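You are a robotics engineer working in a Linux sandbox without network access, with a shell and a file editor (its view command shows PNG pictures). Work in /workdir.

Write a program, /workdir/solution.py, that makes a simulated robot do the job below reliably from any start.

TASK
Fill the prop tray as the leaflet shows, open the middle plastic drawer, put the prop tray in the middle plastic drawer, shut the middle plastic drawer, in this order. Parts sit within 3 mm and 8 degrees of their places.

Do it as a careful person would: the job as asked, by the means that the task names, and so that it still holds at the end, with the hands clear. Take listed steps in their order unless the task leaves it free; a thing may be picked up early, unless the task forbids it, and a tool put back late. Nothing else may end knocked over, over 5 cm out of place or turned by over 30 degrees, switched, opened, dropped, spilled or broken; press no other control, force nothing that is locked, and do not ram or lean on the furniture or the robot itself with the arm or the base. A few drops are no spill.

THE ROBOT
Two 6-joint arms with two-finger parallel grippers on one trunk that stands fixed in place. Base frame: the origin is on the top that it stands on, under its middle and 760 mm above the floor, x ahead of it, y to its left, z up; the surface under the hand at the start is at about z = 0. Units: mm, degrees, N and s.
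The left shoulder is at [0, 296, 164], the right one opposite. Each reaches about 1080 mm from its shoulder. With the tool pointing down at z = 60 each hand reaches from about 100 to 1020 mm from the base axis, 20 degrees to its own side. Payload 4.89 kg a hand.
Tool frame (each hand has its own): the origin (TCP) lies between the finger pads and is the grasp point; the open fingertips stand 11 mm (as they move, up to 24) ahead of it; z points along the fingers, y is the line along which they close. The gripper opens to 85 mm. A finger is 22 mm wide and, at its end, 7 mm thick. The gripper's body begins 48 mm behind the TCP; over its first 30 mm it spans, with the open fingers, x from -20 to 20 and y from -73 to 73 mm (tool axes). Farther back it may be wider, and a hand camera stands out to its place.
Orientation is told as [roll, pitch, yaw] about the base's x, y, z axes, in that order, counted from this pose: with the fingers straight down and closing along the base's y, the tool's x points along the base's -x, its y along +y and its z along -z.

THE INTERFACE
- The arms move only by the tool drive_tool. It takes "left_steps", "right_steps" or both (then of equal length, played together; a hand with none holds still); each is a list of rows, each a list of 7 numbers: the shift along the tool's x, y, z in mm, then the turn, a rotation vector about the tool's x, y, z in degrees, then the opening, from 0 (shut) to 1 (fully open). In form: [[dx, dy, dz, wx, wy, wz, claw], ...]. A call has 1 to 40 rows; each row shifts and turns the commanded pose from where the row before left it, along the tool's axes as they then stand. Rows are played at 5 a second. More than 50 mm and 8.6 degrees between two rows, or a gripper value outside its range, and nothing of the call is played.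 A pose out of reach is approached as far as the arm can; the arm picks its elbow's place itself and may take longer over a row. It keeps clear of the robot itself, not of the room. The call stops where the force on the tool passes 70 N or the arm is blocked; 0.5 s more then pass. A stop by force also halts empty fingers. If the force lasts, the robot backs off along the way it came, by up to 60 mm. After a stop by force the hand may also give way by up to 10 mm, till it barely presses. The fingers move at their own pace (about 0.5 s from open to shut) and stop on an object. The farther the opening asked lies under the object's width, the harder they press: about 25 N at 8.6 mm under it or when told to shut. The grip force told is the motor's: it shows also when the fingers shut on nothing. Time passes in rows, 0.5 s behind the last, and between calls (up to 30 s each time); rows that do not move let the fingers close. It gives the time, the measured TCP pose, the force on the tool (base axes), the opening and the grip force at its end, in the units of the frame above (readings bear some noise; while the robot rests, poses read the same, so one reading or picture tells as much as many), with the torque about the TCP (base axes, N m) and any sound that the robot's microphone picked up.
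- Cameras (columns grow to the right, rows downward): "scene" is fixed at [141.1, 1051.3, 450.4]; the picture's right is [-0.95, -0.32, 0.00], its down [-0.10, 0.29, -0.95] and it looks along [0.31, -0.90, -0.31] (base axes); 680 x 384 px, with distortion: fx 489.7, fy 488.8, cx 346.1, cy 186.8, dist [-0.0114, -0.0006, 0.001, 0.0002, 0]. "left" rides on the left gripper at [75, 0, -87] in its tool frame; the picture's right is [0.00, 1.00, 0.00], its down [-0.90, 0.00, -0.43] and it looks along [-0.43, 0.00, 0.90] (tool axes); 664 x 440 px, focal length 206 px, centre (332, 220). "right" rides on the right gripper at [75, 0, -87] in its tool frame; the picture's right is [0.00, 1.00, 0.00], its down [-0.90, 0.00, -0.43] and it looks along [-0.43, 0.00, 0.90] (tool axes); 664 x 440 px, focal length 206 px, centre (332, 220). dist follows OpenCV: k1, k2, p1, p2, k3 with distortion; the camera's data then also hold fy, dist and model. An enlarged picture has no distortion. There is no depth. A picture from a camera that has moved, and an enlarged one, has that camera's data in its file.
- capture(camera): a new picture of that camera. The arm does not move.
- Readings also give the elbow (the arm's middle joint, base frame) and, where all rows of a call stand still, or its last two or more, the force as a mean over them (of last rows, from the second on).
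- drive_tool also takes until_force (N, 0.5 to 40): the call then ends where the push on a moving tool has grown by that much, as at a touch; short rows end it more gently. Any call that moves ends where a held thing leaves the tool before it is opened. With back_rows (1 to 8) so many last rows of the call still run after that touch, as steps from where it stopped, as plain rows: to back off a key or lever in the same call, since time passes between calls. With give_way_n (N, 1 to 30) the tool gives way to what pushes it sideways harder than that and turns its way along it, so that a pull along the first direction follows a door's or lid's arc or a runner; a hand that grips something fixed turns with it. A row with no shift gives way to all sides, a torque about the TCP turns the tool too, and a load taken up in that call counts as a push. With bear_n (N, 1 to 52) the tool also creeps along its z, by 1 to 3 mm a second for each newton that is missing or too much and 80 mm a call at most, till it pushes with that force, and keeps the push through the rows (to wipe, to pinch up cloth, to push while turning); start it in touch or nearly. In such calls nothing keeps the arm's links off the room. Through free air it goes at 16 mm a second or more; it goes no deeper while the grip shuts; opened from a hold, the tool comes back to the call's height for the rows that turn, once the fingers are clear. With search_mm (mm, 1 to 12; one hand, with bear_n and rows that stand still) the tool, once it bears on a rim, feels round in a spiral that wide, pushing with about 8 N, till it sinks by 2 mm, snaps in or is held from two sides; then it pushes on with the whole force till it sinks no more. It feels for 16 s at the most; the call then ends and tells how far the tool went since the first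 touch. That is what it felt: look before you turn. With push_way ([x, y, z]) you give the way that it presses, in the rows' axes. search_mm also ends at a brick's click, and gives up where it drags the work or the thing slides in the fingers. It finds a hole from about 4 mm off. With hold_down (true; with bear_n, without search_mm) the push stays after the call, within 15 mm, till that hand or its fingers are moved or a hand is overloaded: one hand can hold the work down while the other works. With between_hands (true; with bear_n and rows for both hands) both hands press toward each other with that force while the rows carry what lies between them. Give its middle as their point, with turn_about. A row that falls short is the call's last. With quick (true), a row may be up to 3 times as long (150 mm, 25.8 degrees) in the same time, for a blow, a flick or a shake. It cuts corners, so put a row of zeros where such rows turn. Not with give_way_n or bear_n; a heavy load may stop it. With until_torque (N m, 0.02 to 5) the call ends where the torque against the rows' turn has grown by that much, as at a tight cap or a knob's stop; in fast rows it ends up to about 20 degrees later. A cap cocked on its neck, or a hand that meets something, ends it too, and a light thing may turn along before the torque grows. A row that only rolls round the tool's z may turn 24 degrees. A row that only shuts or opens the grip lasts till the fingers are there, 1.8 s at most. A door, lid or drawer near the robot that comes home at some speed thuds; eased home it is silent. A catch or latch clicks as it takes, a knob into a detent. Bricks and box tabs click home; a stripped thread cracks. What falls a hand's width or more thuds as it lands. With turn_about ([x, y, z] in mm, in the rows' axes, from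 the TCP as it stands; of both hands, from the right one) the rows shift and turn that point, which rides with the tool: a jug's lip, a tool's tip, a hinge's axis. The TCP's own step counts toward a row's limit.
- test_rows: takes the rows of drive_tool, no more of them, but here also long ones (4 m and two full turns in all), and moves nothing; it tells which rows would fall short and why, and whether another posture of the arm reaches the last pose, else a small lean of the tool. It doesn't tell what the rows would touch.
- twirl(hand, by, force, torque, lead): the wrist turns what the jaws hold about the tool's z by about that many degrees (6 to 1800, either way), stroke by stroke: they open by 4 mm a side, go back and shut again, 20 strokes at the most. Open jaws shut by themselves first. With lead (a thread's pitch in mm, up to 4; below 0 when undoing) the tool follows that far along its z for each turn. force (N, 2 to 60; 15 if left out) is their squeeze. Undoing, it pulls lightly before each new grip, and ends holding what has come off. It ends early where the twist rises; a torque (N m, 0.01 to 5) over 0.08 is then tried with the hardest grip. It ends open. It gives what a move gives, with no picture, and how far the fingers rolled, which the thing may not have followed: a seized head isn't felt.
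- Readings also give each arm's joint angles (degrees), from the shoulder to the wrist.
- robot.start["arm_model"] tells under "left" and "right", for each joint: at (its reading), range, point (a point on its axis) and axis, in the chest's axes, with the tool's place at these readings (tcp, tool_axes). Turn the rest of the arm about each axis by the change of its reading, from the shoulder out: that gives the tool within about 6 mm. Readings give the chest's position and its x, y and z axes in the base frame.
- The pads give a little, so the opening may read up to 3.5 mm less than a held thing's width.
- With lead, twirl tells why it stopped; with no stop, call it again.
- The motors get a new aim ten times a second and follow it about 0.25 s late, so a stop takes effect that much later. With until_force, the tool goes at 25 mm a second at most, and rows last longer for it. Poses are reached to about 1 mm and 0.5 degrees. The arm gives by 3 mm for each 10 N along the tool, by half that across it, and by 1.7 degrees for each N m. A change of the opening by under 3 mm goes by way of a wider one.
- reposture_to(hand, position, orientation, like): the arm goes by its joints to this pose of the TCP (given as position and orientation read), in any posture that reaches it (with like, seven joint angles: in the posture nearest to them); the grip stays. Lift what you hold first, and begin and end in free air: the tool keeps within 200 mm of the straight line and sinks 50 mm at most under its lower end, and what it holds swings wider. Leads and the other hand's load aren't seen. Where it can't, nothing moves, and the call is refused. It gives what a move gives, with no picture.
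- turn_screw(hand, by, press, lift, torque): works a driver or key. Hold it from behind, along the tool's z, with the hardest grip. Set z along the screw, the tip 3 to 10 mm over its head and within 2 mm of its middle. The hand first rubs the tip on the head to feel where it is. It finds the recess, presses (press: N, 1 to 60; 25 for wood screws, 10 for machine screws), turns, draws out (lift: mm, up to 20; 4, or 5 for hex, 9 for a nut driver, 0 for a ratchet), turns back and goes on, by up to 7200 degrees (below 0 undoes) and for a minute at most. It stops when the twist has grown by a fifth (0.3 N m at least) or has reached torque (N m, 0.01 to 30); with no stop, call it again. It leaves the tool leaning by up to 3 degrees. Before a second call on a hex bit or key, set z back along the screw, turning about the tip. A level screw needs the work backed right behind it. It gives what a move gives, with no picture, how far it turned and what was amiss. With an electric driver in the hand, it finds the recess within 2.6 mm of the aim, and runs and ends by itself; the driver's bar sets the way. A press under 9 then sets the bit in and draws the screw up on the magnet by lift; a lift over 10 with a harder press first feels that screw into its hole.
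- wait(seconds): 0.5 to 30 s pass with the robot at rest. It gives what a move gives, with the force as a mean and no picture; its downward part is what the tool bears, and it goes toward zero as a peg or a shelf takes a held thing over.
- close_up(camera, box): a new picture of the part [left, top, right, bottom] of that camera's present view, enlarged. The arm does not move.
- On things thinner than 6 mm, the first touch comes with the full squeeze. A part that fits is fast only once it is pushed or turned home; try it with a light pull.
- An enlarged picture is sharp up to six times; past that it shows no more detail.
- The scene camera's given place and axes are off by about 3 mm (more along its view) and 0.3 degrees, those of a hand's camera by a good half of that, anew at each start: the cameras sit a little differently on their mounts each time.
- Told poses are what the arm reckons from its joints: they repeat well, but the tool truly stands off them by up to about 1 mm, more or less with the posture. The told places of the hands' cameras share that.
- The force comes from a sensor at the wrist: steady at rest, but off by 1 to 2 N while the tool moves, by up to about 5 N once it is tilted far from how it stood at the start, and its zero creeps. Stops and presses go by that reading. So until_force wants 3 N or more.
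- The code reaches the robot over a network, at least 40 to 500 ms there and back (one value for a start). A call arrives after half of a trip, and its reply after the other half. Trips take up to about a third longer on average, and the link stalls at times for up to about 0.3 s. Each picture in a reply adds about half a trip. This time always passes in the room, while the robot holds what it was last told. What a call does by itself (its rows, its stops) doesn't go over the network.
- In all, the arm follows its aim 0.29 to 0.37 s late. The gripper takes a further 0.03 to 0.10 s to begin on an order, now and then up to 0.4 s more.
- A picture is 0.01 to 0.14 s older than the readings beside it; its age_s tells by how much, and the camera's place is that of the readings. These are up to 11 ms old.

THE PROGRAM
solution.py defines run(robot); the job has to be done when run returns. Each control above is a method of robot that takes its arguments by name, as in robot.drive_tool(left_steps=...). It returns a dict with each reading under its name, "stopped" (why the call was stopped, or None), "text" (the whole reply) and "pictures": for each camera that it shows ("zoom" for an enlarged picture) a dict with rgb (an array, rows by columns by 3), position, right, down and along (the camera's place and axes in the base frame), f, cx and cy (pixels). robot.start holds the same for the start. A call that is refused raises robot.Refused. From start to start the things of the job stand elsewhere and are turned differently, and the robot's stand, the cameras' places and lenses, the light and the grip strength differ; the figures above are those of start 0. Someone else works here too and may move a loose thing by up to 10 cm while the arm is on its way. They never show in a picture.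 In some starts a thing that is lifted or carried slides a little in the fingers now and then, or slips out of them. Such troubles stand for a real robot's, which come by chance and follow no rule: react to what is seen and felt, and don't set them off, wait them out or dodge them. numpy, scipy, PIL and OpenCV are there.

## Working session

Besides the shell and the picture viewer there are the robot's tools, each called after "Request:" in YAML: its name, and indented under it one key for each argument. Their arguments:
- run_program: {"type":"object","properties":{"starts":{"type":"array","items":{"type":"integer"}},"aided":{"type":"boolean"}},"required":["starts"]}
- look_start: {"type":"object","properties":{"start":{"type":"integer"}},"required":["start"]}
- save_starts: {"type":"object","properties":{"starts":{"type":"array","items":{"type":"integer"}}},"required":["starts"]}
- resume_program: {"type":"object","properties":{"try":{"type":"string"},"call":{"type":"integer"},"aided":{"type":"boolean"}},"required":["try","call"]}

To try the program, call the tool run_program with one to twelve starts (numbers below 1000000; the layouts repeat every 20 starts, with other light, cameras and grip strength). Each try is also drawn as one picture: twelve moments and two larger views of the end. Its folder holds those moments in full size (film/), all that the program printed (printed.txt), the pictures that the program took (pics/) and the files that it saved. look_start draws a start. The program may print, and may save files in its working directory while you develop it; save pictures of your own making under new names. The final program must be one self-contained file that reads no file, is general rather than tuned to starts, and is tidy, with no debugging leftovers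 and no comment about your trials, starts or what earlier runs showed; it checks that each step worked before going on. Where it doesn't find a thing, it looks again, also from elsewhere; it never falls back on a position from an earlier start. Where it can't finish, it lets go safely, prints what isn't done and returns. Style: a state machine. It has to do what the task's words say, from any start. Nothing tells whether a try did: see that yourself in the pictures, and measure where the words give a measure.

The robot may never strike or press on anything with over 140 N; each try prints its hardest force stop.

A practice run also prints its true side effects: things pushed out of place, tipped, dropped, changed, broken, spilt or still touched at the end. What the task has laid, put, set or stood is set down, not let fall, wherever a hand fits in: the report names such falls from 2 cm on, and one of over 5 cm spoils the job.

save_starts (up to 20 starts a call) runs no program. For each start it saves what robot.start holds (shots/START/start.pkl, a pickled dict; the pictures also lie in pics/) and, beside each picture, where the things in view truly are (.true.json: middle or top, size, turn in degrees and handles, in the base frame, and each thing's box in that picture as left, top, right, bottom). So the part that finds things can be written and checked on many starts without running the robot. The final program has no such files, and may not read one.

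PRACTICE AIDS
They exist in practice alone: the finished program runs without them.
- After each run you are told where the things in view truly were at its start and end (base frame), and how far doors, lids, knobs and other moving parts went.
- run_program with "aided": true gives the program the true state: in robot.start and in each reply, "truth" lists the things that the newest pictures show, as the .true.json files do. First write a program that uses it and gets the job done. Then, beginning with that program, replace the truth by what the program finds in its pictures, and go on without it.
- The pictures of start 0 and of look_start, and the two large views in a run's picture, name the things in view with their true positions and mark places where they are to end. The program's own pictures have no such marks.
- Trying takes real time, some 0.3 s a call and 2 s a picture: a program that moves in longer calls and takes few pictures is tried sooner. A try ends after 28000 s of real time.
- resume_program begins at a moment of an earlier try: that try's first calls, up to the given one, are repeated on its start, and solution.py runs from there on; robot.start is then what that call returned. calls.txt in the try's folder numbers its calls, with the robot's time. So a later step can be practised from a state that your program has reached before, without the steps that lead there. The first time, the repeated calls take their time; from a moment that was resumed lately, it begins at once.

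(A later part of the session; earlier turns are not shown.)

```bash
cd /workdir && cat src/00_head.py src/10_shapes.py src/40_rig.py src/45_scene.py
```

```text
"""Fill the prop tray as the leaflet shows and put it away in the middle drawer.

Units are mm, degrees, N and s.  A pose is a 4 x 4 matrix in the robot's base frame.
"""
import functools
import itertools
from dataclasses import dataclass, replace
from enum import Enum, auto

import cv2
import numpy as np
from scipy import ndimage
from scipy.spatial import ConvexHull
from scipy.spatial.transform import Rotation

HANDS = ("left", "right")
OTHER = {"left": "right", "right": "left"}
SIDE = {"left": 1, "right": -1}
UP = np.array([0.0, 0.0, 1.0])


class Trouble(Exception):
    """A step did not work out."""


# ---------------------------------------------------------------- poses

def shift(x=0.0, y=0.0, z=0.0):
    pose = np.eye(4)
    pose[:3, 3] = x, y, z
    return pose


def turn(x=0.0, y=0.0, z=0.0):
    """The pose of a rotation vector."""
    pose = np.eye(4)
    pose[:3, :3] = cv2.Rodrigues(np.radians([x, y, z]))[0]
    return pose


def flat(x, y, yaw, z=0.0):
    return shift(x, y, z) @ turn(z=yaw)


def inverse(pose):
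    return np.linalg.inv(pose)


def apply(pose, points):
    return np.asarray(points, float) @ pose[:3, :3].T + pose[:3, 3]


def yaw_of(pose):
    return float(np.degrees(np.arctan2(pose[1, 0], pose[0, 0])))


def rotation_of(pose):
    return Rotation.from_matrix(pose[:3, :3]).as_rotvec(degrees=True)


def wrap(angle, period=360.0):
    return (angle + period / 2) % period - period / 2


def length(vector):
    return float(np.linalg.norm(vector))


def unit(vector):
    return np.asarray(vector, float) / max(length(vector), 1e-9)


def at_height(pose, z):
    return shift(z=z - pose[2, 3]) @ pose


def apart(first, second):
    return length(first[:3, 3] - second[:3, 3])


def askew(first, second):
    return length(rotation_of(inverse(first) @ second))


DOWN = turn(y=180)  # the tool with its fingers straight down, closing along y


# ---------------------------------------------------------------- the things of the job

def box(xs, ys, zs):
    return np.array(list(itertools.product(xs, ys, zs)), float)


def block(long, wide, high):
    return box((-long / 2, long / 2), (-wide / 2, wide / 2), (-high / 2, high / 2))


def lathe(*profile):
    """Points on a body turned about its x axis, from (x, radius) pairs."""
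    angles = np.linspace(0, 2 * np.pi, 36, endpoint=False)
    return np.array([(x, r * np.cos(a), r * np.sin(a)) for x, r in profile for a in angles])


def lying(pitch, *hulls):
    """A tapered body as it lies: its axis rises toward the thick end."""
    return tuple(apply(shift(20) @ turn(y=-pitch) @ shift(-20), hull) for hull in hulls)


def upright(*profile):
    """Points on a body turned about its z axis, from (z, radius) pairs."""
    return lathe(*profile)[:, [1, 2, 0]]


@dataclass(frozen=True, eq=False)
class Kind:
    """A kind of thing.  Its frame sits in its middle, with x along it and z up."""
    name: str
    size: tuple
    paint: str           # the colour class that shows it (see View.paint)
    hulls: tuple         # convex pieces that make up its outline
    period: float = 360  # it looks the same after a turn by this much about z
    grip_x: float = 0.0  # where along it the fingers take it
    grip_z: float = 0.0  # how high over its middle the fingertips end
    width: float = 0.0   # its width there
    settle: float = 0.0  # how far it settles along x when it is let go, since its thin end droops in the fingers

    @property
    def points(self):
        return np.vstack(self.hulls)


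LONG = Kind("long divider", (123, 3, 20), "white", (block(123, 3, 20),), 180, 0, -4, 3)
SHORT = Kind("short divider", (77, 3, 20), "white", (block(77, 3, 20),), 180, 0, -4, 3)
PEPPER = Kind("pepper", (102, 45, 45), "red", lying(
    4.8, lathe((-50.5, 4), (-49.7, 9), (-48.3, 11.8), (-46.3, 13.7), (-41, 15.8), (-33, 17.2), (-17, 18.9),
               (-2, 20.3), (14, 22.5), (21.5, 23.1), (29, 22.8), (37, 21), (39.5, 18.8), (41.5, 14))),
    360, 6, -3.5, 42.6)
EGGPLANT = Kind("eggplant", (91, 32, 31), "violet", lying(
    4.1, lathe((-38, 5), (-35, 7.5), (-28, 10.2), (-14, 12.2), (0, 13.7), (21, 15.5), (28, 15.4), (35, 14.4),
               (38.2, 13.8), (40.7, 12.1), (42.7, 9.8), (44.2, 5.8), (45.2, 1)),
    lathe((-45.3, 2.5), (-44, 3.8), (-38, 5))),
    360, 16, -2.5, 31.3, -1.8)
CARROT = Kind("carrot", (114, 40, 40), "carrot", lying(
    12.7, lathe((-59.3, 0.6), (-58.3, 2.2), (-56.8, 3.2), (-54.8, 4.1), (-28, 11), (-9, 15.6), (0, 17.7),
                (9, 19.2), (19, 20), (24, 19.1), (28, 17.8), (32, 14), (34, 10)),
    lathe((34, 6), (40, 7), (50, 10.2), (54, 9.5), (57, 5))),
    360, 16, -3, 40, -1.8)
LEMON = Kind("lemon", (70, 51, 51), "yellow", (
    lathe((-31, 7.8), (-28.5, 12), (-25.5, 15.8), (-20.5, 19.8), (-15.5, 22.5), (-10, 24.1), (-5, 25),
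          (0, 25.3), (5, 25), (10, 24.1), (15.5, 22.5), (20.5, 19.8), (25.5, 15.6), (28.5, 11.7), (31, 7.8)),
    lathe((-35, 1), (-34.3, 3.8), (-33, 5.8), (-31, 7.8), (31, 7.8), (33, 5.8), (34.3, 3.8), (35, 1))),
    180, 0, -5, 51)
BAR = Kind("wooden bar", (62, 32, 15), "blue", (
    np.vstack([block(61.8, 31.8, 10), block(60.3, 30.3, 13.4), block(57, 27, 15)]),), 180, 0, 2.5, 32)
POD = Kind("coffee pod", (46, 46, 44), "lid", (upright((22, 22.6)),), 1, 0, 0, 45)
DIVIDERS = (LONG, SHORT)
TOPPLED = {kind: Kind(kind.name, (kind.size[0], 20, 3), "white", (block(kind.size[0], 20, 3),), 180, 0, -1, 20)
           for kind in DIVIDERS}  # dividers that lie on their side
STRIPS = (*DIVIDERS, *TOPPLED.values())

TRAY_FLOOR, TRAY_RIM, RACK_TOP = 4.0, 22.0, 12.0
TRAY_BODY = (box((-106, 106), (-88, 88), (0, TRAY_RIM)),)  # its frame lies in its underside
TAB_BODY = box((19, 27), (-26, 26), (TRAY_RIM, 56))        # the tray is carried by it
TRAY_WALLS = (*(box((x - 1.5, x + 1.5), (-88, 88), (0, TRAY_RIM)) for x in (-104.5, 23, 104.5)),
              *(box((x, 106), (y - 1.5, y + 1.5), (0, TRAY_RIM)) for x, y in ((-106, -86.5), (23, 28.8), (-106, 86.5))))
RACK_BODY = (box((-69, 69), (-63.5, 63.5), (0, RACK_TOP)),)
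LEAFLET_SHEET = (np.vstack([box((0,), (-212, 212), (0,)), box((153,), (-212, 212), (259,))]),)
LEAFLET_STAND = np.vstack([*LEAFLET_SHEET, box((190,), (-212, 212), (0,))])
CABINET_SHELL = np.array([  # its frame lies on the table under the handles, and x is the way that drawers shut
    (min(x + back, 329), side * max(y - inset, 0), z)
    for x, y in ((16.1, 0), (17.5, 62), (21.8, 124.5), (25.5, 133.2), (34, 137), (317, 137), (329, 124.5))
    for z, back, inset in ((28.6, -1.7, 3.2), (281.8, 0, 0), (287.7, 3.2, 3.2)) for side in (-1, 1)])
LOW_HANDLE, HANDLE, TOP_HANDLE = (np.array([
    (21 - (26 - inset) * np.cos(a), (54 - inset) * np.sin(a), top - drop)
    for a in np.radians(range(-90, 91, 10)) for inset, drop in ((0, 10), (3, 0))]) for top in (105, 186, 267))
CABINET_BODY = (CABINET_SHELL, LOW_HANDLE, HANDLE, TOP_HANDLE)
DRAWER_RIM = np.array([(x, side * y, 184) for x, y in ((17.9, 108.4), (21.3, 116.3), (29.2, 119.7), (260, 119.7))
                       for side in (-1, 1)])

FULL_GAP = 85.0


def tip_reach(gap):
    """How far the fingertips stand ahead of the TCP: they swing forward as they close."""
    return np.sqrt(57.5 ** 2 - (gap / 2 - 5.5) ** 2) - 33


def finger_pads(gap):
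    """The two pads in the tool's frame: plates with rounded tips."""
    tip, corner = tip_reach(gap), 4.7
    edge = [(10.9, tip - 37.5)] + [(10.9 - corner * (1 - np.cos(a)), tip - corner * (1 - np.sin(a)))
                                   for a in np.radians([0, 22.5, 45, 67.5, 90])]
    pad = np.array([(way * x, y, z) for x, z in edge for way in (-1, 1) for y in (gap / 2, gap / 2 + 6.5)])
    return pad, pad * (1, -1, 1)


# ---------------------------------------------------------------- driving the robot

class Rig:
    """The robot, with its latest readings."""

    def __init__(self, robot):
        self.robot, self.reading = robot, robot.start
        self.arms = {hand: Arm(robot.start["arm_model"][hand], robot.start["chest position"]) for hand in HANDS}
        self.mount = dict.fromkeys(HANDS, Fit(MOUNT, 0.4, 0.0))
        self.aim = {hand: self.pose(hand) for hand in HANDS}  # the commanded pose, as far as it can be reckoned
        self.doubt = dict.fromkeys(HANDS, 1.0)                # the variance of its position
        self.opening = dict.fromkeys(HANDS, FULL_GAP)

    def pose(self, hand):
        pose = shift(*self.reading[hand + "_position"])
        pose[:3, :3] = Rotation.from_euler("xyz", self.reading[hand + "_orientation"], degrees=True).as_matrix()
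        return pose @ DOWN

    def gap(self, hand):
        return float(np.clip(self.reading[hand + "_finger_gap"], 0, FULL_GAP))

    def holds(self, hand):
        return self.gap(hand) > self.opening[hand] + 1.5

    def follow(self, hand, poses, **options):
        """Play a path.  Returns why it was stopped, or None."""
        steps = [inverse(a) @ b for a, b in zip([self.aim[hand]] + poses, poses)]
        rows = [[*map(float, step[:3, 3]), *map(float, rotation_of(step)), self.opening[hand] / FULL_GAP]
                for step in steps]
        for first in range(0, len(rows), 40):
            self.reading = self.robot.drive_tool(**{hand + "_steps": rows[first:first + 40]}, **options)
            if self.reading["stopped"]:
                break
        self._reckon(hand, poses[-1])
        return self.reading["stopped"]

    def _reckon(self, hand, goal):
        """The joints stick and slip round the commanded pose: making up for all of that would only double it."""
        pose = self.pose(hand)
        print("     off", np.round([*(pose - goal)[:3, 3], *rotation_of(pose @ inverse(goal))], 1))
        if self.reading["stopped"] or apart(pose, goal) > 6:
            self.aim[hand], self.doubt[hand] = pose, 0.05
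            return
        doubt = self.doubt[hand] + 0.005 + (0.002 * apart(self.aim[hand], goal)) ** 2
        share = doubt / (doubt + 0.12)
        self.aim[hand], self.doubt[hand] = blend(goal, pose, 0.15), doubt * (1 - share)
        self.aim[hand][:3, 3] = blend(goal, pose, share)[:3, 3]

    def move(self, hand, goal, step=15.0, **options):
        return self.follow(hand, straight(self.aim[hand], goal, step, min(step, 7.0)), **options)

    def glide(self, hand, poses, step=10.0, **options):
        """Play a path slowly, easing to a halt at its corners and wherever a call has to end."""
        path = [self.aim[hand]] + poses
        legs = [np.hstack([(b - a)[:3, 3], 4 * rotation_of(b @ inverse(a))]) / step for a, b in zip(path, poses)]
        marks = np.cumsum([0] + [length(leg) for leg in legs])
        corners = (mark for mark, a, b in zip(marks[1:], legs, legs[1:]) if unit(a) @ unit(b) < 0.8)
        halts = [0, *(mark for mark in corners if 0.5 < mark < marks[-1] - 0.5), marks[-1]]
        for begin, end in zip(halts, halts[1:]):
            cuts = np.linspace(begin, end, int((end - begin) / 36) + 2)
            for a, b in zip(cuts, cuts[1:]):
                places = np.interp(a + (b - a) * shares(b - a, 3), marks, np.arange(len(path)) * (1 - 1e-9))
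                if self.follow(hand, [blend(path[int(at)], path[int(at) + 1], at % 1) for at in places], **options):
                    return self.reading["stopped"]
        return None

    def rest(self, hand, rows=2):
        self.follow(hand, [self.aim[hand]] * rows)

    def grip(self, hand, gap):
        self.opening[hand] = float(np.clip(gap, 0, FULL_GAP))
        self.rest(hand)

    def look(self, hand, points=None):
        """A view from a hand's camera, enlarged to the given points if there are any."""
        if self.opening[hand] == FULL_GAP and self.mount[hand].support < 0.7:
            self._calibrate(hand)
        if points is not None:
            local = apply(inverse(self.pose(hand) @ MOUNT), points)
            pixels = np.clip(LENS_CENTRE + LENS_F * local[:, :2] / np.maximum(local[:, 2:], 1), 0, 2 * LENS_CENTRE)
            share = max(((np.ptp(pixels, axis=0) / 2 + 6) / LENS_CENTRE).max(), 1 / 5)
            if share < 0.9:
                half = LENS_CENTRE * share
                middle = np.clip((pixels.min(axis=0) + pixels.max(axis=0)) / 2, half, 2 * LENS_CENTRE - half)
                part = [int(round(v)) for v in (*(middle - half), *(middle + half))]
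                return self._view(hand, self.robot.close_up(camera=hand, box=part)["pictures"]["zoom"])
        return self._view(hand, self.robot.capture(camera=hand)["pictures"][hand])

    def _calibrate(self, hand):
        """Learn where the camera sits, unless the open fingers were made out better before another background."""
        fit = fit_mount(self.robot.close_up(camera=hand, box=FINGER_BOX)["pictures"]["zoom"])
        print("   mount", hand, np.round([*(fit.pose - MOUNT)[:3, 3], fit.support], 2))
        best = max(fit, self.mount[hand], key=lambda fit: fit.support)
        self.mount[hand] = Fit(best.pose, best.support + 0.02, best.seen)

    def _view(self, hand, picture):
        return View(picture, self.mount[hand].pose, self.gap(hand))


# ---------------------------------------------------------------- what is known of the table

@dataclass(frozen=True, eq=False)
class Place:
    """Where the leaflet has a part, in the tray's frame."""
    kind: Kind
    x: float
    y: float

    @property
    def pose(self):
        return shift(self.x, self.y, TRAY_FLOOR + self.kind.size[2] / 2)


LEAFLET = (Place(LONG, -41, 28.8), Place(LONG, -41, -28.8),
           Place(SHORT, 64, -28.8),
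           Place(EGGPLANT, -41, 0), Place(PEPPER, -41, 57.6), Place(CARROT, -41, -57.6),
           Place(BAR, 64, 0), Place(POD, 64, 57.6), Place(LEMON, 64, -57.6))


class Scene:
    """Where the things have been seen, and the room that they leave."""

    def __init__(self):
        self.views = []   # of the whole table
        self.cabinet = self.leaflet = self.rack = self.tray = None
        self.drawer_out = 0.0
        self.stock = {}   # kind: poses of the loose parts
        self.spares = []  # poses of the doubles that are left alone
        self.filled = {}  # place: how the part lies in it

    def furniture(self):
        """The tall obstacles, by name."""
        solids = {name: Solid(points) for name, points in CAMERA_POSTS.items()}
        if self.leaflet is not None:
            solids["leaflet"] = Solid(LEAFLET_STAND, self.leaflet)
        if self.cabinet is not None:
            drawer = self.cabinet @ shift(-self.drawer_out)
            solids.update(cabinet=Solid(CABINET_SHELL, self.cabinet), handle=Solid(HANDLE, drawer),
                          low_handle=Solid(LOW_HANDLE, self.cabinet), top_handle=Solid(TOP_HANDLE, self.cabinet))
            if self.drawer_out > 5:
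                solids["drawer"] = Solid(np.vstack([DRAWER_RIM, DRAWER_RIM - 66 * UP]), drawer)
        return solids

    def settled_parts(self):
        """Hulls of the parts in the tray and in the rack."""
        parts = [(place.kind, self.tray @ place.pose) for place in self.filled]
        parts += [(kind, pose) for kind in DIVIDERS for pose in self.stock.get(kind, [])]
        return [apply(pose, kind.points) for kind, pose in parts]

    def fittings(self):
        """The low obstacles whose shape is known: the tray and the rack, with what is in them."""
        return [Solid(*RACK_BODY, self.rack @ shift(z=-2)), *(Solid(hull) for hull in self.settled_parts()),
                *(Solid(wall, self.tray) for wall in (*TRAY_WALLS, TAB_BODY))]

    def screens(self):
        """Hulls of what hides or mimics the parts: the cabinet, the leaflet and the blocks under the cabinet."""
        blocks = [apply(self.cabinet, box((-8, 60), (side * 78, side * 160), (0, 30))) for side in (-1, 1)]
        return [apply(self.cabinet, CABINET_SHELL), apply(self.leaflet, LEAFLET_STAND), *blocks]

    def crowding(self, points, taken):
        """How many of these points may meet unknown things; `taken` is the hull of the part that is wanted."""
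        free = points[:, 2] > CLUTTER_TOP
        free |= (np.abs(apply(inverse(self.rack), points)[:, :2]) < (84, 78)).all(axis=1)
        free |= (np.abs(apply(inverse(self.tray), points)[:, :2]) < (124, 106)).all(axis=1)
        known = [(taken, -np.inf), (apply(self.rack, box((-72, 72), (-66, 66), (0, 33))), 35),
                 (apply(self.tray, box((-109, 109), (-91, 91), (0, 40))), 57)]
        for view in self.views:
            pixels = view.project(points)
            free |= view.sample(view.paint("table") & view.open, pixels) > 0.5
            for hull, top in known:
                polygon = cv2.convexHull(view.project(hull).astype(np.float32))
                free |= (points[:, 2] > top) & [cv2.pointPolygonTest(polygon, tuple(at), False) > 0 for at in pixels]
        return int(np.sum(~free))

    def free_spots(self, radius, near):
        """Points with bare table all round them, the nearest first."""
        bare = np.max([view.sample(view.paint("table") & view.open, view.project(GRID)) for view in self.views], axis=0)
        bare[(np.abs(apply(inverse(self.tray), GRID)[..., :2]) < (110, 92)).all(axis=2)] = 0
        space = ndimage.distance_transform_edt(bare > 0.5) * CELL
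        return sorted(GRID[::3, ::3][space[::3, ::3] > radius], key=lambda spot: length(spot - near))
```

```bash
cd /workdir && cat src/30_arm.py src/25_find.py
```

```text
# ---------------------------------------------------------------- the arms and what they keep clear of

def cross(a, b):
    return np.array([a[1] * b[2] - a[2] * b[1], a[2] * b[0] - a[0] * b[2], a[0] * b[1] - a[1] * b[0]])


def balls(points, radius):
    """Rows of x, y, z and radius."""
    return np.column_stack([points, np.broadcast_to(radius, len(points))])


def moved(pose, spheres):
    return balls(apply(pose, spheres[:, :3]), spheres[:, 3])


def hand_balls(gap):
    """The gripper with its camera, in the tool's frame."""
    half, tip, knuckle = gap / 2, tip_reach(gap), -68 - gap / 4
    finger = [(7, half + 3.5, tip - 4, 4), (4, half + 6.5, tip - 13, 7), (4, half + 6.5, tip - 27, 7),
              (8, half + 8, tip - 47, 12), (6, half + 22, tip - 50, 10),
              (5, half / 2 + 41, (tip - 50 + knuckle) / 2, 11), (3, 54 + gap / 12, knuckle, 13)]
    body = [(0, -18, -78, 27), (0, 18, -78, 27), (0, 0, -118, 41), (0, 0, -150, 41), (0, 0, -182, 42),
            (0, 0, -214, 42), (82, 0, -101, 24), (52, 0, -116, 14), (-42, 0, -96, 20), (-42, 0, -116, 20)]
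    return np.array([(a * x, b * y, z, r) for x, y, z, r in finger for a in (-1, 1) for b in (-1, 1)] + body)


class Arm:
    """One arm, worked out as a right arm (the left one is its mirror image)."""

    def __init__(self, model, chest):
        points = np.array(model["point"]) + chest
        across = np.array(model["axis"][1])
        self.base = points[0]
        self.mirror = np.array([1.0, -np.sign(self.base[1]), 1.0])
        sideways = (points - self.base) @ across
        planar = points - np.outer(sideways, across)
        self.shoulder_side, self.elbow_side, self.wrist_side = np.abs(sideways[[1, 3, 5]])
        self.upper, self.fore = length(planar[3] - planar[1]), length(planar[4] - planar[3])
        to_tcp = np.array(model["tcp"]) + chest - points[5]
        self.wrist, self.tool = abs(to_tcp @ model["axis"][5]), abs(to_tcp @ model["axis"][6])
        self.limits = np.delete(np.array(model["range"], float), 2, axis=0) + (2, -2)
        self.limits[2, 0], self.limits[4] = 10, (20, 145)  # short of stretching out and of folding the wrist up

    def posture(self, pose):
        """The arm as balls with its tool at this pose, and the least travel left in a joint; None if out of reach."""
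        x, z = pose[:3, 0] * self.mirror, pose[:3, 2] * self.mirror
        hub = (pose[:3, 3] - self.base) * self.mirror - self.tool * z
        radius = np.hypot(hub[0], hub[1])
        if radius < self.wrist_side + 30:
            return None
        pan = np.arctan2(hub[1], hub[0]) - np.arcsin(self.wrist_side / radius)
        out, side = np.array([np.cos(pan), np.sin(pan), 0.0]), np.array([-np.sin(pan), np.cos(pan), 0.0])
        link = unit(cross(z, side))
        wrist = hub - self.wrist * link
        r, h = wrist @ out, wrist[2]
        cosine = (r * r + h * h - self.upper ** 2 - self.fore ** 2) / (2 * self.upper * self.fore)
        if abs(cosine) > 1:
            return None
        bend = np.arccos(cosine)
        lean = np.arctan2(r, h) - np.arctan2(self.fore * np.sin(bend), self.upper + self.fore * cosine)
        joints = np.degrees([pan, lean, bend, lean + bend + np.arctan2(link[2], link @ out),
                             np.arccos(z @ side), np.arctan2(cross(link, -x) @ z, link @ -x)])
        travel = min((joints - self.limits[:, 0]).min(), (self.limits[:, 1] - joints).min())
        elbow = self.upper * (np.sin(lean) * out + np.cos(lean) * UP)
        knee = r * out + h * UP + self.elbow_side * side
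        chain = np.vstack([
            balls([hub, hub - 22 * z, (hub + wrist) / 2, wrist - 20 * link, (wrist + knee) / 2, knee - 20 * side], 50),
            balls(np.linspace(knee, elbow + self.elbow_side * side, 8), (46, 46, 46, 46, 46, 46, 52, 70)),
            balls(np.linspace(elbow, 0 * UP, 6) + self.shoulder_side * side, (78, 58, 58, 58, 58, 78)),
            balls([0 * UP, -100 * UP], 78)])
        return balls(chain[:, :3] * self.mirror + self.base, chain[:, 3]), travel


def spacing(first, second):
    """The least room between two sets of balls."""
    return (np.linalg.norm(first[:, None, :3] - second[:, :3], axis=2) - first[:, 3:] - second[:, 3]).min()


class Solid:
    """A convex obstacle."""
    FACETS = np.array([unit(v) for v in itertools.product(range(-2, 3), repeat=3) if 2 in np.abs(v)])

    def __init__(self, points, pose=np.eye(4)):
        self.normals = np.vstack([self.FACETS, ConvexHull(points).equations[:, :3]]) @ pose[:3, :3].T
        self.offsets = (apply(pose, points) @ self.normals.T).max(axis=0)

    def distances(self, points):
        return (points @ self.normals.T - self.offsets).max(axis=1)

    def spacing(self, spheres):
        return (self.distances(spheres[:, :3]) - spheres[:, 3]).min()


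def leeway(solids, spheres, poses):
    """The least room between any of the solids and these balls at any of the poses."""
    spheres = np.vstack([moved(pose, spheres) for pose in poses])
    return min(solid.spacing(spheres) for solid in solids)


CAMERA_POSTS = {"post": box((50, 225), (-780, -600), (0, 530)),  # they stand by the robot's trunk
                "mast": box((-200, 15), (-25, 25), (0, 900)),
                "foot": np.vstack([box((-200, 68), (-28, 28), (0, 86)), box((-35, 35), (-50, 50), (0, 48))])}
CLUTTER_TOP = 68.0  # nothing loose on the table is higher
NO_LOAD = np.zeros((0, 4))


def lean_and_twist(pose):
    """A tool's pose as a turn about the upright, followed by a lean (a rotation vector)."""
    axis = cross(-UP, pose[:3, 2])
    lean = unit(axis) * np.degrees(np.arctan2(length(axis), -pose[2, 2]))
    return lean, yaw_of(turn(*-lean) @ pose @ DOWN)


def shares(rows, ease=0):
    """How much of a way is done after each row; easing in and out takes so many rows more."""
    count = int(max(np.ceil(rows), 1)) + ease
    paces = np.minimum(np.minimum(np.arange(count) + 1, count - np.arange(count)), ease + 1)
    return np.cumsum(paces) / paces.sum()


def blend(start, goal, share):
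    return shift(*(goal - start)[:3, 3] * share) @ start @ turn(*rotation_of(inverse(start) @ goal) * share)


def straight(start, goal, step=30.0, angle=7.0):
    """Poses from start (left out) to goal."""
    return [blend(start, goal, share) for share in shares(max(apart(start, goal) / step, askew(start, goal) / angle))]


def swing(start, goal, centre, long_way):
    """Poses that lead round a centre from start (left out) to goal, easing in and out."""
    ends = []
    for pose in (start, goal):
        x, y, _ = pose[:3, 3] - centre
        lean, twist = lean_and_twist(pose)
        ends.append(np.array([np.hypot(x, y), np.arctan2(y, x), pose[2, 3], twist, *lean]))
    change = ends[1] - ends[0]
    change[3] = wrap(change[3]) - long_way * np.copysign(360, wrap(change[3]))
    far = length(change[:3] * (1, max(ends[0][0], ends[1][0]), 1))
    poses = []
    for share in shares(max(far / 40, (abs(change[3]) + length(change[4:])) / 8), 1):
        radius, bearing, z, twist, *lean = ends[0] + share * change
        poses.append(shift(centre[0] + radius * np.cos(bearing), centre[1] + radius * np.sin(bearing), z)
                     @ turn(*lean) @ turn(z=twist) @ DOWN)
    return poses


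class Room:
    """Tells where one hand may be, with its fingers as they stand and what it holds, and finds it a way."""

    def __init__(self, arm, other_arm, solids, gap=FULL_GAP, load=NO_LOAD):
        self.arm, self.other_arm, self.solids = arm, other_arm, list(solids)
        self.hand = np.vstack([hand_balls(gap), load])

    def lowest(self, pose):
        return (self.hand[:, :3] @ pose[2, :3] - self.hand[:, 3]).min() + pose[2, 3]

    def raised(self, pose, floor):
        return shift(z=max(0.0, floor - self.lowest(pose))) @ pose

    def clearance(self, pose):
        """The least room round hand and arm; the arm is asked for more, since it is known less well."""
        posture = self.arm.posture(pose)
        if posture is None:
            return -np.inf
        (arm, travel), hand = posture, moved(pose, self.hand)
        body = np.vstack([hand, arm + (0, 0, 0, 5)])
        return min(3 * travel, spacing(body, self.other_arm) - 20, spacing(hand, arm[6:]), spacing(arm[:6], arm[14:]),
                   (arm[:6, 2] - arm[:6, 3]).min() - CLUTTER_TOP, *(solid.spacing(body) for solid in self.solids))

    def allows(self, poses, margin=8.0, floor=-np.inf):
        return all(self.lowest(pose) >= floor and self.clearance(pose) >= margin for pose in poses)

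    def route(self, start, goal, floor=CLUTTER_TOP):
        """Poses that lead up, over and down from start to goal, as low as there is room; None if there are none."""
        if self.clearance(goal) < 0:
            return None
        tightest = min(self.clearance(start), self.clearance(goal), 24.0)
        margin = max(min(tightest / 2, tightest - 2), -15.0)
        twists = [lean_and_twist(pose)[1] for pose in (start, goal)]
        detours = [[]] + [[flat(x, np.copysign(y, self.arm.base[1]), twist) @ DOWN for twist in twists]
                          for x, y in ((360, 170), (420, 0))]
        for stops, extra in itertools.product(detours, (6, 60, 140, 240, 330)):
            corners = [self.raised(pose, floor + extra) for pose in (start, *stops, goal)]
            path, descent = straight(start, corners[0]), straight(corners[-1], goal)
            if not self.allows(path + descent, margin):
                continue
            for a, b in zip(corners, corners[1:]):
                legs = (swing(a, b, self.arm.base, long_way) for long_way in (False, True))
                leg = next((leg for leg in legs if self.allows(leg, margin, floor)), None)
                if leg is None:
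                    break
                path += leg
            else:
                return path + descent
        return None


# ---------------------------------------------------------------- finding things

def mesh(xs, ys):
    return box(xs, ys, (0,)).reshape(len(xs), len(ys), 3)


CELL = 5.0
GRID = mesh(np.arange(40, 1100, CELL), np.arange(-900, 900, CELL))  # the table top


def chart(views, paint, z, grid):
    """A map from above: where the point at height z shows the paint in every view that sees it."""
    shown, seen = np.ones(grid.shape[:2], np.float32), np.zeros(grid.shape[:2], bool)
    for view in views:
        pixels = view.project(grid + z * UP)
        visible = view.sample(view.open, pixels) > 0.99
        shown = np.where(visible, np.minimum(shown, view.sample(view.paint(paint), pixels)), shown)
        seen |= visible
    return np.where(seen, shown, np.float32(0.5))


def frame(xs, ys, z, count=5):
    """Points round a level rectangle."""
    return np.vstack([box(np.linspace(*xs, count), ys, (z,)), box(xs, np.linspace(*ys, count)[1:-1], (z,))])


def scan(views, paint, inside, outside, yaws, grid=GRID):
    """Poses that put the inside points on the paint and the outside points off it, the likeliest first."""
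    probes = [(point, 1 / len(inside)) for point in inside] + [(point, -1 / len(outside)) for point in outside]
    rim, cell, (rows, columns) = 90, length(grid[1, 0] - grid[0, 0]), grid.shape[:2]
    charts = {z: np.pad(chart(views, paint, z, grid), rim) for z in {point[2] for point, _ in probes}}
    found = []
    for yaw in yaws:
        score, spin = np.zeros((rows, columns), np.float32), turn(z=yaw)
        for point, weight in probes:
            i, j = np.round(apply(spin, point)[:2] / cell).astype(int) + rim
            score += weight * charts[point[2]][i:i + rows, j:j + columns]
        best = np.unravel_index(score.argmax(), score.shape)
        found.append((score[best], flat(*grid[best][:2], yaw)))
    return [pose for score, pose in sorted(found, key=lambda item: -item[0]) if score > 0.3]


def best_fit(views, hulls, paint, starts, least, **options):
    """The pose that fits best from any of the starts, or None if its support is under `least`."""
    fits = [fit_outline(views, hulls, paint, start, **options) for start in starts]
    fits = [fit for fit in fits if fit.support >= least and fit.seen > 0.12]
    return max(fits, key=lambda fit: fit.support).pose if fits else None


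def find_cabinet(views):
    inside = box((35, 120), (-122, -60, 0, 60, 122), (40, 160, 270))
    outside = np.vstack([box((-5,), np.linspace(-120, 120, 7), (30,)), box((20,), (-150, 150), (30, 160, 270)),
                         box((70, 120), (-155, 155), (30, 270))])
    starts = scan(views, "white", inside, outside, range(-110, 111, 5))[:3]
    return best_fit(views, CABINET_BODY, "white", starts, 0.35, reach=25)


def find_leaflet(views):
    inside = np.vstack([box((z * 153 / 259,), np.linspace(-200, 200, 7), (z,)) for z in (10, 110, 245)])
    outside = np.vstack([box((z * 153 / 259,), (-235, 235), (z,)) for z in (10, 110, 245)]
                        + [box((-20,), np.linspace(-200, 200, 5), (10, 110))])
    starts = scan(views, "white", inside, outside, range(-90, 91, 5))[:3]
    return best_fit(views, LEAFLET_SHEET, "white", starts, 0.3, reach=25, within=3)


def find_rack(views):
    inside = box(np.linspace(-56, 56, 5), np.linspace(-56, 56, 6), (12,))
    starts = scan(views, "pale", inside, frame((-82, 82), (-78, 78), 12), range(0, 180, 6))[:4]
    return best_fit(views, RACK_BODY, "pale", starts, 0.4, reach=12)


def spine_contrast(views, tray):
    """How plainly the tray's off-centre spine shows where this pose has it."""
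    strip = apply(tray, box(np.arange(13, 34), (-75, -65, -55, -45, 45, 55, 65, 75), (22,))).reshape(21, 8, 3)
    total = 0.0
    for view in views:
        pixels = view.project(strip)
        if view.sample(view.open, pixels).min() > 0.99:
            total += np.median(view.sample(view.shades["blueness"], pixels), axis=1).std()
    return total


def fit_tray(views, start, hidden=(), slack=ON_TABLE):
    """Fit the tray's rim; the foot of its wall is lost in shadow."""
    return fit_outline(views, TRAY_BODY, "coolness", start, slack, 12, hidden, above=TRAY_RIM - 1)


def find_tray(views, known=None):
    """The tray on the table.  Its outline is the same after a half turn: the spine or the known pose decides."""
    starts = scan(views, "thing", frame((-98, 98), (-80, 80), 15, 7), frame((-122, 122), (-104, 104), 15),
                  range(0, 180, 6))[:3]
    tray = best_fit(views, TRAY_BODY, "slate", starts, 0.5, reach=15)
    if tray is None:
        return None
    both = (tray, tray @ turn(z=180))
    if known is None:
        whole = [view for view in views if view.sample(view.open, view.project(apply(tray, TRAY_BODY[0]))).min() > 0.99]
        return max(both, key=lambda pose: spine_contrast(whole or views, pose))
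    return max(both, key=lambda pose: pose[:3, 0] @ known[:3, 0])


def top_face(kind):
    return (kind.points[kind.points[:, 2] > 0],)


def fit_part(views, kind, start, slack=ON_TABLE, reach=8.0, hidden=()):
    """Fit a divider's bright top face, or a toy's outline but for its foot, which is lost in shadow."""
    if kind in STRIPS:
        return fit_outline(views, top_face(kind), "blueness", start, slack, reach, hidden, 0.6)
    if kind is POD:
        slack = (*slack[:5], 0)
    return fit_outline(views, kind.hulls, kind.paint, start, slack, reach, hidden, 1.2, 4 - kind.size[2] / 2)


def overlap(view, kind, pose, patch, hidden):
    """How well a pose explains a patch of paint, from 0 to 1; the blurred edge does not count."""
    cover = view.cover(kind.hulls, pose) & view.open & ~hidden
    core, halo = ndimage.binary_erosion(cover, iterations=2), ndimage.binary_dilation(cover)
    return (core & patch).sum() / max(core.sum(), 1) * (halo & patch).sum() / patch.sum()


def find_toys(views, kind, screens):
    """The poses of the toys of a kind that lie on the table; `screens` are hulls that hide or mimic them."""
    found, height = [], kind.size[2] / 2
    for view in views:
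        hidden = view.cover(screens, grow=1)
        paint = ndimage.binary_fill_holes(ndimage.binary_closing(view.paint(kind.paint))) & view.open & ~hidden
        _, labels, stats, _ = cv2.connectedComponentsWithStats(paint.astype(np.uint8))
        for label in np.flatnonzero(stats[1:, cv2.CC_STAT_AREA] >= 20) + 1:
            patch = labels == label
            spots = view.lift(np.argwhere(patch)[:, ::-1], height + kind.points[:, 2].mean())[:, :2]
            middle, area = spots.mean(axis=0), cv2.contourArea(cv2.convexHull(spots.astype(np.float32)))
            if not 0.25 < area / (kind.size[0] * kind.size[1]) < 2.5 or length(middle) > 1100:
                continue
            axis = np.linalg.eigh(np.cov(spots.T))[1][:, 1]
            for extra in {360: (0, 180), 180: (0, 60, 120), 1: (0,)}[kind.period]:
                start = flat(*middle, np.degrees(np.arctan2(axis[1], axis[0])) + extra, height)
                fit = fit_part([view], kind, start, reach=14, hidden=screens)
                merit = fit.support * overlap(view, kind, fit.pose, patch, hidden)
                if merit > 0.5:
                    steepness = (view.pose[2, 3] - height) / apart(view.pose, fit.pose)
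                    found.append((merit * steepness * min(fit.seen, 0.5), fit.pose))
    poses = []
    for _, pose in sorted(found, key=lambda item: -item[0]):
        if all(apart(pose, other) > 35 for other in poses):
            poses.append(pose)
    return poses


def fit_divider(views, kind, start, slack=(3, 3, 0, 0, 0, 2), reach=4.0, hidden=()):
    """Fit a divider that stands on edge, beginning at the brightest line near the start."""
    lines = apply(start, box(np.linspace(-0.4, 0.4, 15) * kind.size[0], np.arange(-24, 25) * reach / 12, (10,)))
    profile = sum(np.median(view.sample(view.shades["blueness"], view.project(lines.reshape(15, -1, 3))), axis=0) for view in views)
    ridge = -ndimage.gaussian_filter1d(profile, 15 / reach, order=2)[12:-12]
    return fit_part(views, kind, start @ shift(y=(ridge.argmax() - 12) * reach / 12), slack, reach, hidden)


def find_dividers(view, rack):
    """The kinds and poses of the dividers that stand in the rack."""
    found = []
    for y in (-45, 0, 45):
        for kind in (LONG, SHORT):
            fit = fit_divider([view], kind, rack @ shift(0, y, 22), reach=6)
            if fit.support > 0.8 and fit.seen > 0.7:
                found.append((kind, fit.pose))
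                break
    return found


def find_stray(views, kind, spot, screens):
    """A part near a spot, on whatever it has come to rest and however it lies.  Returns its form and pose, or None."""
    grid, found = mesh(*(np.arange(at - 170, at + 170, 1.5) for at in spot[:2])), []
    for view in views:
        view.open &= ~view.cover(screens, grow=1)
    for form, floor in itertools.product({kind, TOPPLED.get(kind, kind)}, (0, TRAY_FLOOR, RACK_TOP, TRAY_RIM, 32)):
        face = top_face(form)[0] if form in STRIPS else form.points
        middle, (x, y, _) = floor + form.size[2] / 2, np.array(form.size) / 2
        z = middle + face[:, 2].mean()
        inside = box(np.linspace(3 - x, x - 3, 12), {-y // 2 + 1, 0, y // 2}, (z,))
        outside = frame((-x - 4, x + 4), (-y - 4, y + 4), z, 6)
        for pose in scan(views, form.paint, inside, outside, range(0, min(form.period, 180), 2), grid)[:3]:
            for extra in range(0, form.period, 180):
                level = fit_part(views, form, pose @ flat(0, 0, extra, middle), reach=min(2 * y, 10))
                free = fit_part(views, form, level.pose, (30, 30, 10, 15 * (form in STRIPS), 10, 30), min(2 * y, 8))
                found += [(fit.support * min(1, fit.seen + 0.5) + bonus, form, fit.pose)
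                          for fit, bonus in ((level, 0.06), (free, 0))]
    merit, form, pose = max(found, key=lambda item: item[0], default=(0, None, None))
    print("   stray", [(round(m, 2), f.size[2], *np.round(p[:3, 3], 1)) for m, f, p in sorted(found, key=lambda item: -item[0])[:1]])
    return (form, shift(z=max(0, form.size[2] / 2 - pose[2, 3])) @ pose) if merit > 0.6 else None
```

```bash
cd /workdir && cat dev/wrap.py dev/e13.py dev/vz.py sv.py build.sh; cat dev/ed.py; cat dev/fake.py dev/replay.py
```

```text
# ================= development wrapper
import sys as _sys, pickle as _pickle, traceback as _tb, time as _time
class _Spy:
    def __init__(s, robot):
        s._r = robot; s.start = robot.start; s.Refused = robot.Refused; s.n = 0; s.pics = {}; s.last = robot.start; s.truth = {}
    def __getattr__(s, name):
        f = getattr(s._r, name)
        def call(**kw):
            r = f(**kw); s.n += 1
            who = '/'.join(x.name for x in _tb.extract_stack()[:-1] if x.name not in ('_run_module_as_main','_run_code','rest','look','run','_run','<module>','follow','move','call'))[-60:]
            if 'left_position' in r: s.last = r
            if name == 'drive_tool':
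                for h in HANDS:
                    if h + '_steps' in kw:
                        print(f"#{s.n} {r['time_s']} {who} {h[0]} n{len(kw[h+'_steps'])}", {k: v for k, v in kw.items() if 'steps' not in k} or '', r[h+'_position'], r[h+'_orientation'], 'F', r[h+'_contact_force'], 'T', r[h+'_wrist_torque'], 'gap', r[h+'_finger_gap'], r[h+'_grasp_force'], r['stopped'] or '', *[f'{k}:{v}' for k, v in r.items() if 'sound' in k or 'heard' in k], file=_log)
            for k, p in r.get('pictures', {}).items():
                s.pics[s.n] = dict(p, who=who, hand=kw.get('camera'), gap=s.last.get(kw.get('camera', '') + '_finger_gap'), truth=r.get('truth'), mount=getattr(s.job.rig.mount.get(kw.get('camera')),'pose',None), tray=s.job.scene.tray, cabinet=s.job.scene.cabinet, leaflet=s.job.scene.leaflet, rack=s.job.scene.rack, stock={k.name:list(v) for k,v in s.job.scene.stock.items()}, spares=list(s.job.scene.spares), filled=[LEAFLET.index(q) for q in s.job.scene.filled], place=s.job.place and LEAFLET.index(s.job.place), tool=s.job.grasp and s.job.grasp.tool)
                new = [t for t in r.get('truth') or [] if str(t) not in s.truth and 'inside' not in t['name']]
                for t in new: s.truth[str(t)] = 1
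                print(f"#{s.n} pic {who}", *[(t['name'], t['centre'], t.get('yaw', t.get('now')), t.get('tilt')) for t in new], file=_log)
            return r
        return call
class _Tee:
    def write(s, t):
        _log.write(t)
        s.buf = getattr(s, 'buf', '') + t
        if s.buf.endswith('\n'):
            if not s.buf.startswith('  '): _out.write(s.buf[:200].rstrip() + '\n')
            s.buf = ''
    def flush(s): pass
def run(robot):
    global _log, _out
    _log = open('log.txt', 'w'); _out = _sys.stdout; _sys.stdout = _Tee()
    np.set_printoptions(precision=2, suppress=True, linewidth=200)
    spy = _Spy(robot); spy.job = Job(spy); t0 = _time.process_time()
    try:
        globals().get('experiment', Job.run)(spy.job)
    except Exception:
        _tb.print_exc(file=_log); _out.write(_tb.format_exc()[-600:])
    print('  cpu', _time.process_time() - t0)
    _sys.stdout = _out; _log.close(); _pickle.dump(spy.pics, open('views.pkl', 'wb'))
def experiment(job):
    """resumed just after a divider slipped"""
    job.place=LEAFLET[1]; spot=job.rig.pose('right')[:3,3]
    job.survey(); job.scene.filled[LEAFLET[0]]=np.eye(4); job.inspect(); job.lost[LONG]=spot
    orig=job.inspect
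    def insp():
        s=orig()
        return State.END if len(job.scene.filled)>1 else s
    job.inspect=insp; globals()['PATIENCE']=14
    job.run(State.SEARCH)
import glob as _g
for _f in sorted(_g.glob('/workdir/src/*.py')): exec(compile(open(_f).read(),_f,'exec'))
exec(open('/workdir/dev/dl.py').read())
np.set_printoptions(precision=2,suppress=True,linewidth=220)
def draw(view,items,img=None):
    img=(view.rgb*255).astype(np.uint8).copy() if img is None else img
    for hulls,pose in items:
        pts,_=outline(view,hulls,pose,1.0)
        for u,v in np.round(view.project(pts)).astype(int):
            if 0<=u<img.shape[1] and 0<=v<img.shape[0]: img[v,u]=(0,255,255)
    return img
def tpose(t,z=None): return flat(*t['centre'][:2],t['yaw'],t['centre'][2] if z is None else z)
def six(T): return np.r_[T[:3,3],rotation_of(T)]
STARTS=sorted({int(f.split('start')[1].split('/')[0]) for f in _g.glob('/workdir/runs/*_start*/data.pkl')})
def drawfit(view,hulls,paint,pose,reach=4,img=None,tol=1.2):
    img=(view.rgb*255).astype(np.uint8).copy() if img is None else img
    pts,n=outline(view,hulls,pose,1.5); px=view.project(pts); k=view.sample(view.open,px)>.99
    if not k.any(): return img
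    o,ok=find_edges(view,paint,px[k],n[k],reach)
    for (u,v),a,b in zip(px[k],o,ok): cv2.circle(img,(int(round(u)),int(round(v))),1,(255,0,255) if not b else (0,255,0) if abs(a)<tol else (255,0,0) if a>0 else (0,128,255),-1)
    return img
def mounts(D): return {h:fit_mount(D[h+'_fing1']).pose for h in HANDS}
KINDS={'carrot':CARROT,'eggplant':EGGPLANT,'lemon':LEMON,'pod':POD,'pepper':PEPPER,'bar':BAR}
def cabpose(T):
    d=[t for t in T if t['name']=='middle plastic drawer'][0]; i=[t for t in T if t['name']=='middle plastic drawer inside']
    v=np.array(d['centre'][:2])-d['handles'][0][:2]
    return flat(*d['handles'][0][:2],np.degrees(np.arctan2(v[1],v[0])))
def shot_truth(s):
    import json
    out=[]
    for f in _g.glob(f'/workdir/shots/{s%20}/pics/*.true.json'):
        j=json.load(open(f)); j=j['things'] if isinstance(j,dict) else j
        for t in j:
            t.pop('box',None)
            if t not in out: out.append(t)
    return out
def views(run): return pickle.load(open(f'/workdir/runs/{run}/views.pkl','rb'))
def mkview(p): return View(p,p['mount'],min(max(p['gap'],0),85))
# sv.py ncols run:n,n,... | run:/who/
exec(open('/workdir/dev/dl.py').read())
import sys,cv2
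ims=[]
for a in sys.argv[2:]:
    r,k=a.split(':'); P=pickle.load(open(f'/workdir/runs/{r}/views.pkl','rb'))
    for n in ([int(x) for x in k.split(',')] if k[0].isdigit() else [n for n in P if k in P[n]['who']]):
        im=np.array(P[n]['rgb']).astype(np.uint8).copy(); cv2.putText(im,f'{r} #{n}',(5,430),0,.6,(0,255,0),1); ims.append(im)
mont(ims,int(sys.argv[1]),scale=min(1,3/int(sys.argv[1])))
#!/bin/sh
# ./build.sh dev [experiment.py] | ./build.sh final
cd /workdir
if [ "$1" = final ]; then cat src/*.py | grep -v '^ *print("   ' > solution.py; else cat src/*.py dev/wrap.py $2 > solution.py; fi
python3 -c "exec(open('solution.py').read())" && wc -l solution.py
import glob
def sub(old,new):
    hits=[f for f in sorted(glob.glob('/workdir/src/*.py')) if old in open(f).read()]
    assert len(hits)==1 and open(hits[0]).read().count(old)==1,(hits,old)
    s=open(hits[0]).read(); open(hits[0],'w').write(s.replace(old,new))
def span(a,b,new):
    hits=[f for f in sorted(glob.glob('/workdir/src/*.py')) if a in open(f).read()]
    assert len(hits)==1 and open(hits[0]).read().count(a)==1,(hits,a)
    s=open(hits[0]).read(); i=s.index(a); j=s.index(b,i+1) if b else len(s); open(hits[0],'w').write(s[:i]+new+s[j:])
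exec(open('/workdir/dev/opt.py').read())
class Fake:
    Refused=RuntimeError
    def __init__(s,n): s.start=pickle.load(open(f'/workdir/shots/{n%20}/start.pkl','rb'))
_LEAF={}
def leaflet_of(n):
    import os
    if not _LEAF and os.path.exists('/workdir/dev/leaf.pkl'): _LEAF.update(pickle.load(open('/workdir/dev/leaf.pkl','rb')))
    if n not in _LEAF:
        for f in sorted(_g.glob('/workdir/runs/*/views.pkl'))[::-1]:
            if int(f.split('start')[1].split('/')[0])%20==n:
                L=[p['leaflet'] for p in pickle.load(open(f,'rb')).values() if p.get('leaflet') is not None and p['leaflet'][0,3]<1500]
                if L: _LEAF[n]=L[0]; pickle.dump(_LEAF,open('/workdir/dev/leaf.pkl','wb')); break
    return _LEAF.get(n,flat(2000,0,0))
def fakejob(n):
    j=Job(Fake(n)); T=shot_truth(n); j.cabinet=cabpose(T); j.leaflet=leaflet_of(n); j.tray=in_tray(T)[0]
    j.rig.pose=lambda hand:REST[hand]
    return j,T
exec(open('/workdir/dev/fake.py').read())
import re
def job_at(run,n):
    """an offline Job as it stood at call n of a run"""
    s=int(run.split('start')[1]); j=Job(Fake(s)); V=views(run)
    ks=[k for k in V if k<=n]; p=V[ks[-1]]
    j.cabinet,j.leaflet,j.tray=p['cabinet'],p['leaflet'],p['tray']; j.place=LEAFLET[p['place'] or 0]
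    j.views=[mkview(V[k]) for k in ks if V[k]['who']=='survey'][-4:]; j.rack=find_rack(j.views)
    R=dict(j.rig.reading)
    for l in open(f'/workdir/runs/{run}/log.txt'):
        m=re.match(r'#(\d+) \S+ \S+ ([lr]) n\d+ (\{.*?\})? *(\[.*?\]) (\[.*?\]).*gap (\S+)',l)
        if m and int(m[1])<=n:
            h={'l':'left','r':'right'}[m[2]]; R[h+'_position']=eval(m[4]); R[h+'_orientation']=eval(m[5]); R[h+'_finger_gap']=float(m[6]); j.hand=h
    j.rig.reading=R; j.rig.aim={h:j.rig.pose(h) for h in HANDS}
    return j,V
def why(room,pose):
    po=room.arm.posture(pose)
    if po is None: return 'out of reach'
    (arm,travel),hand=po,moved(pose,room.hand); body=np.vstack([hand,arm+(0,0,0,5)])
    return dict(travel=round(travel),other=round(spacing(body,room.other_arm)-20),self=round(min(spacing(hand,arm[6:]),spacing(arm[:6],arm[14:]))),low=round((arm[:6,2]-arm[:6,3]).min()-CLUTTER_TOP),solids=[round(s.spacing(body)) for s in room.solids])
```

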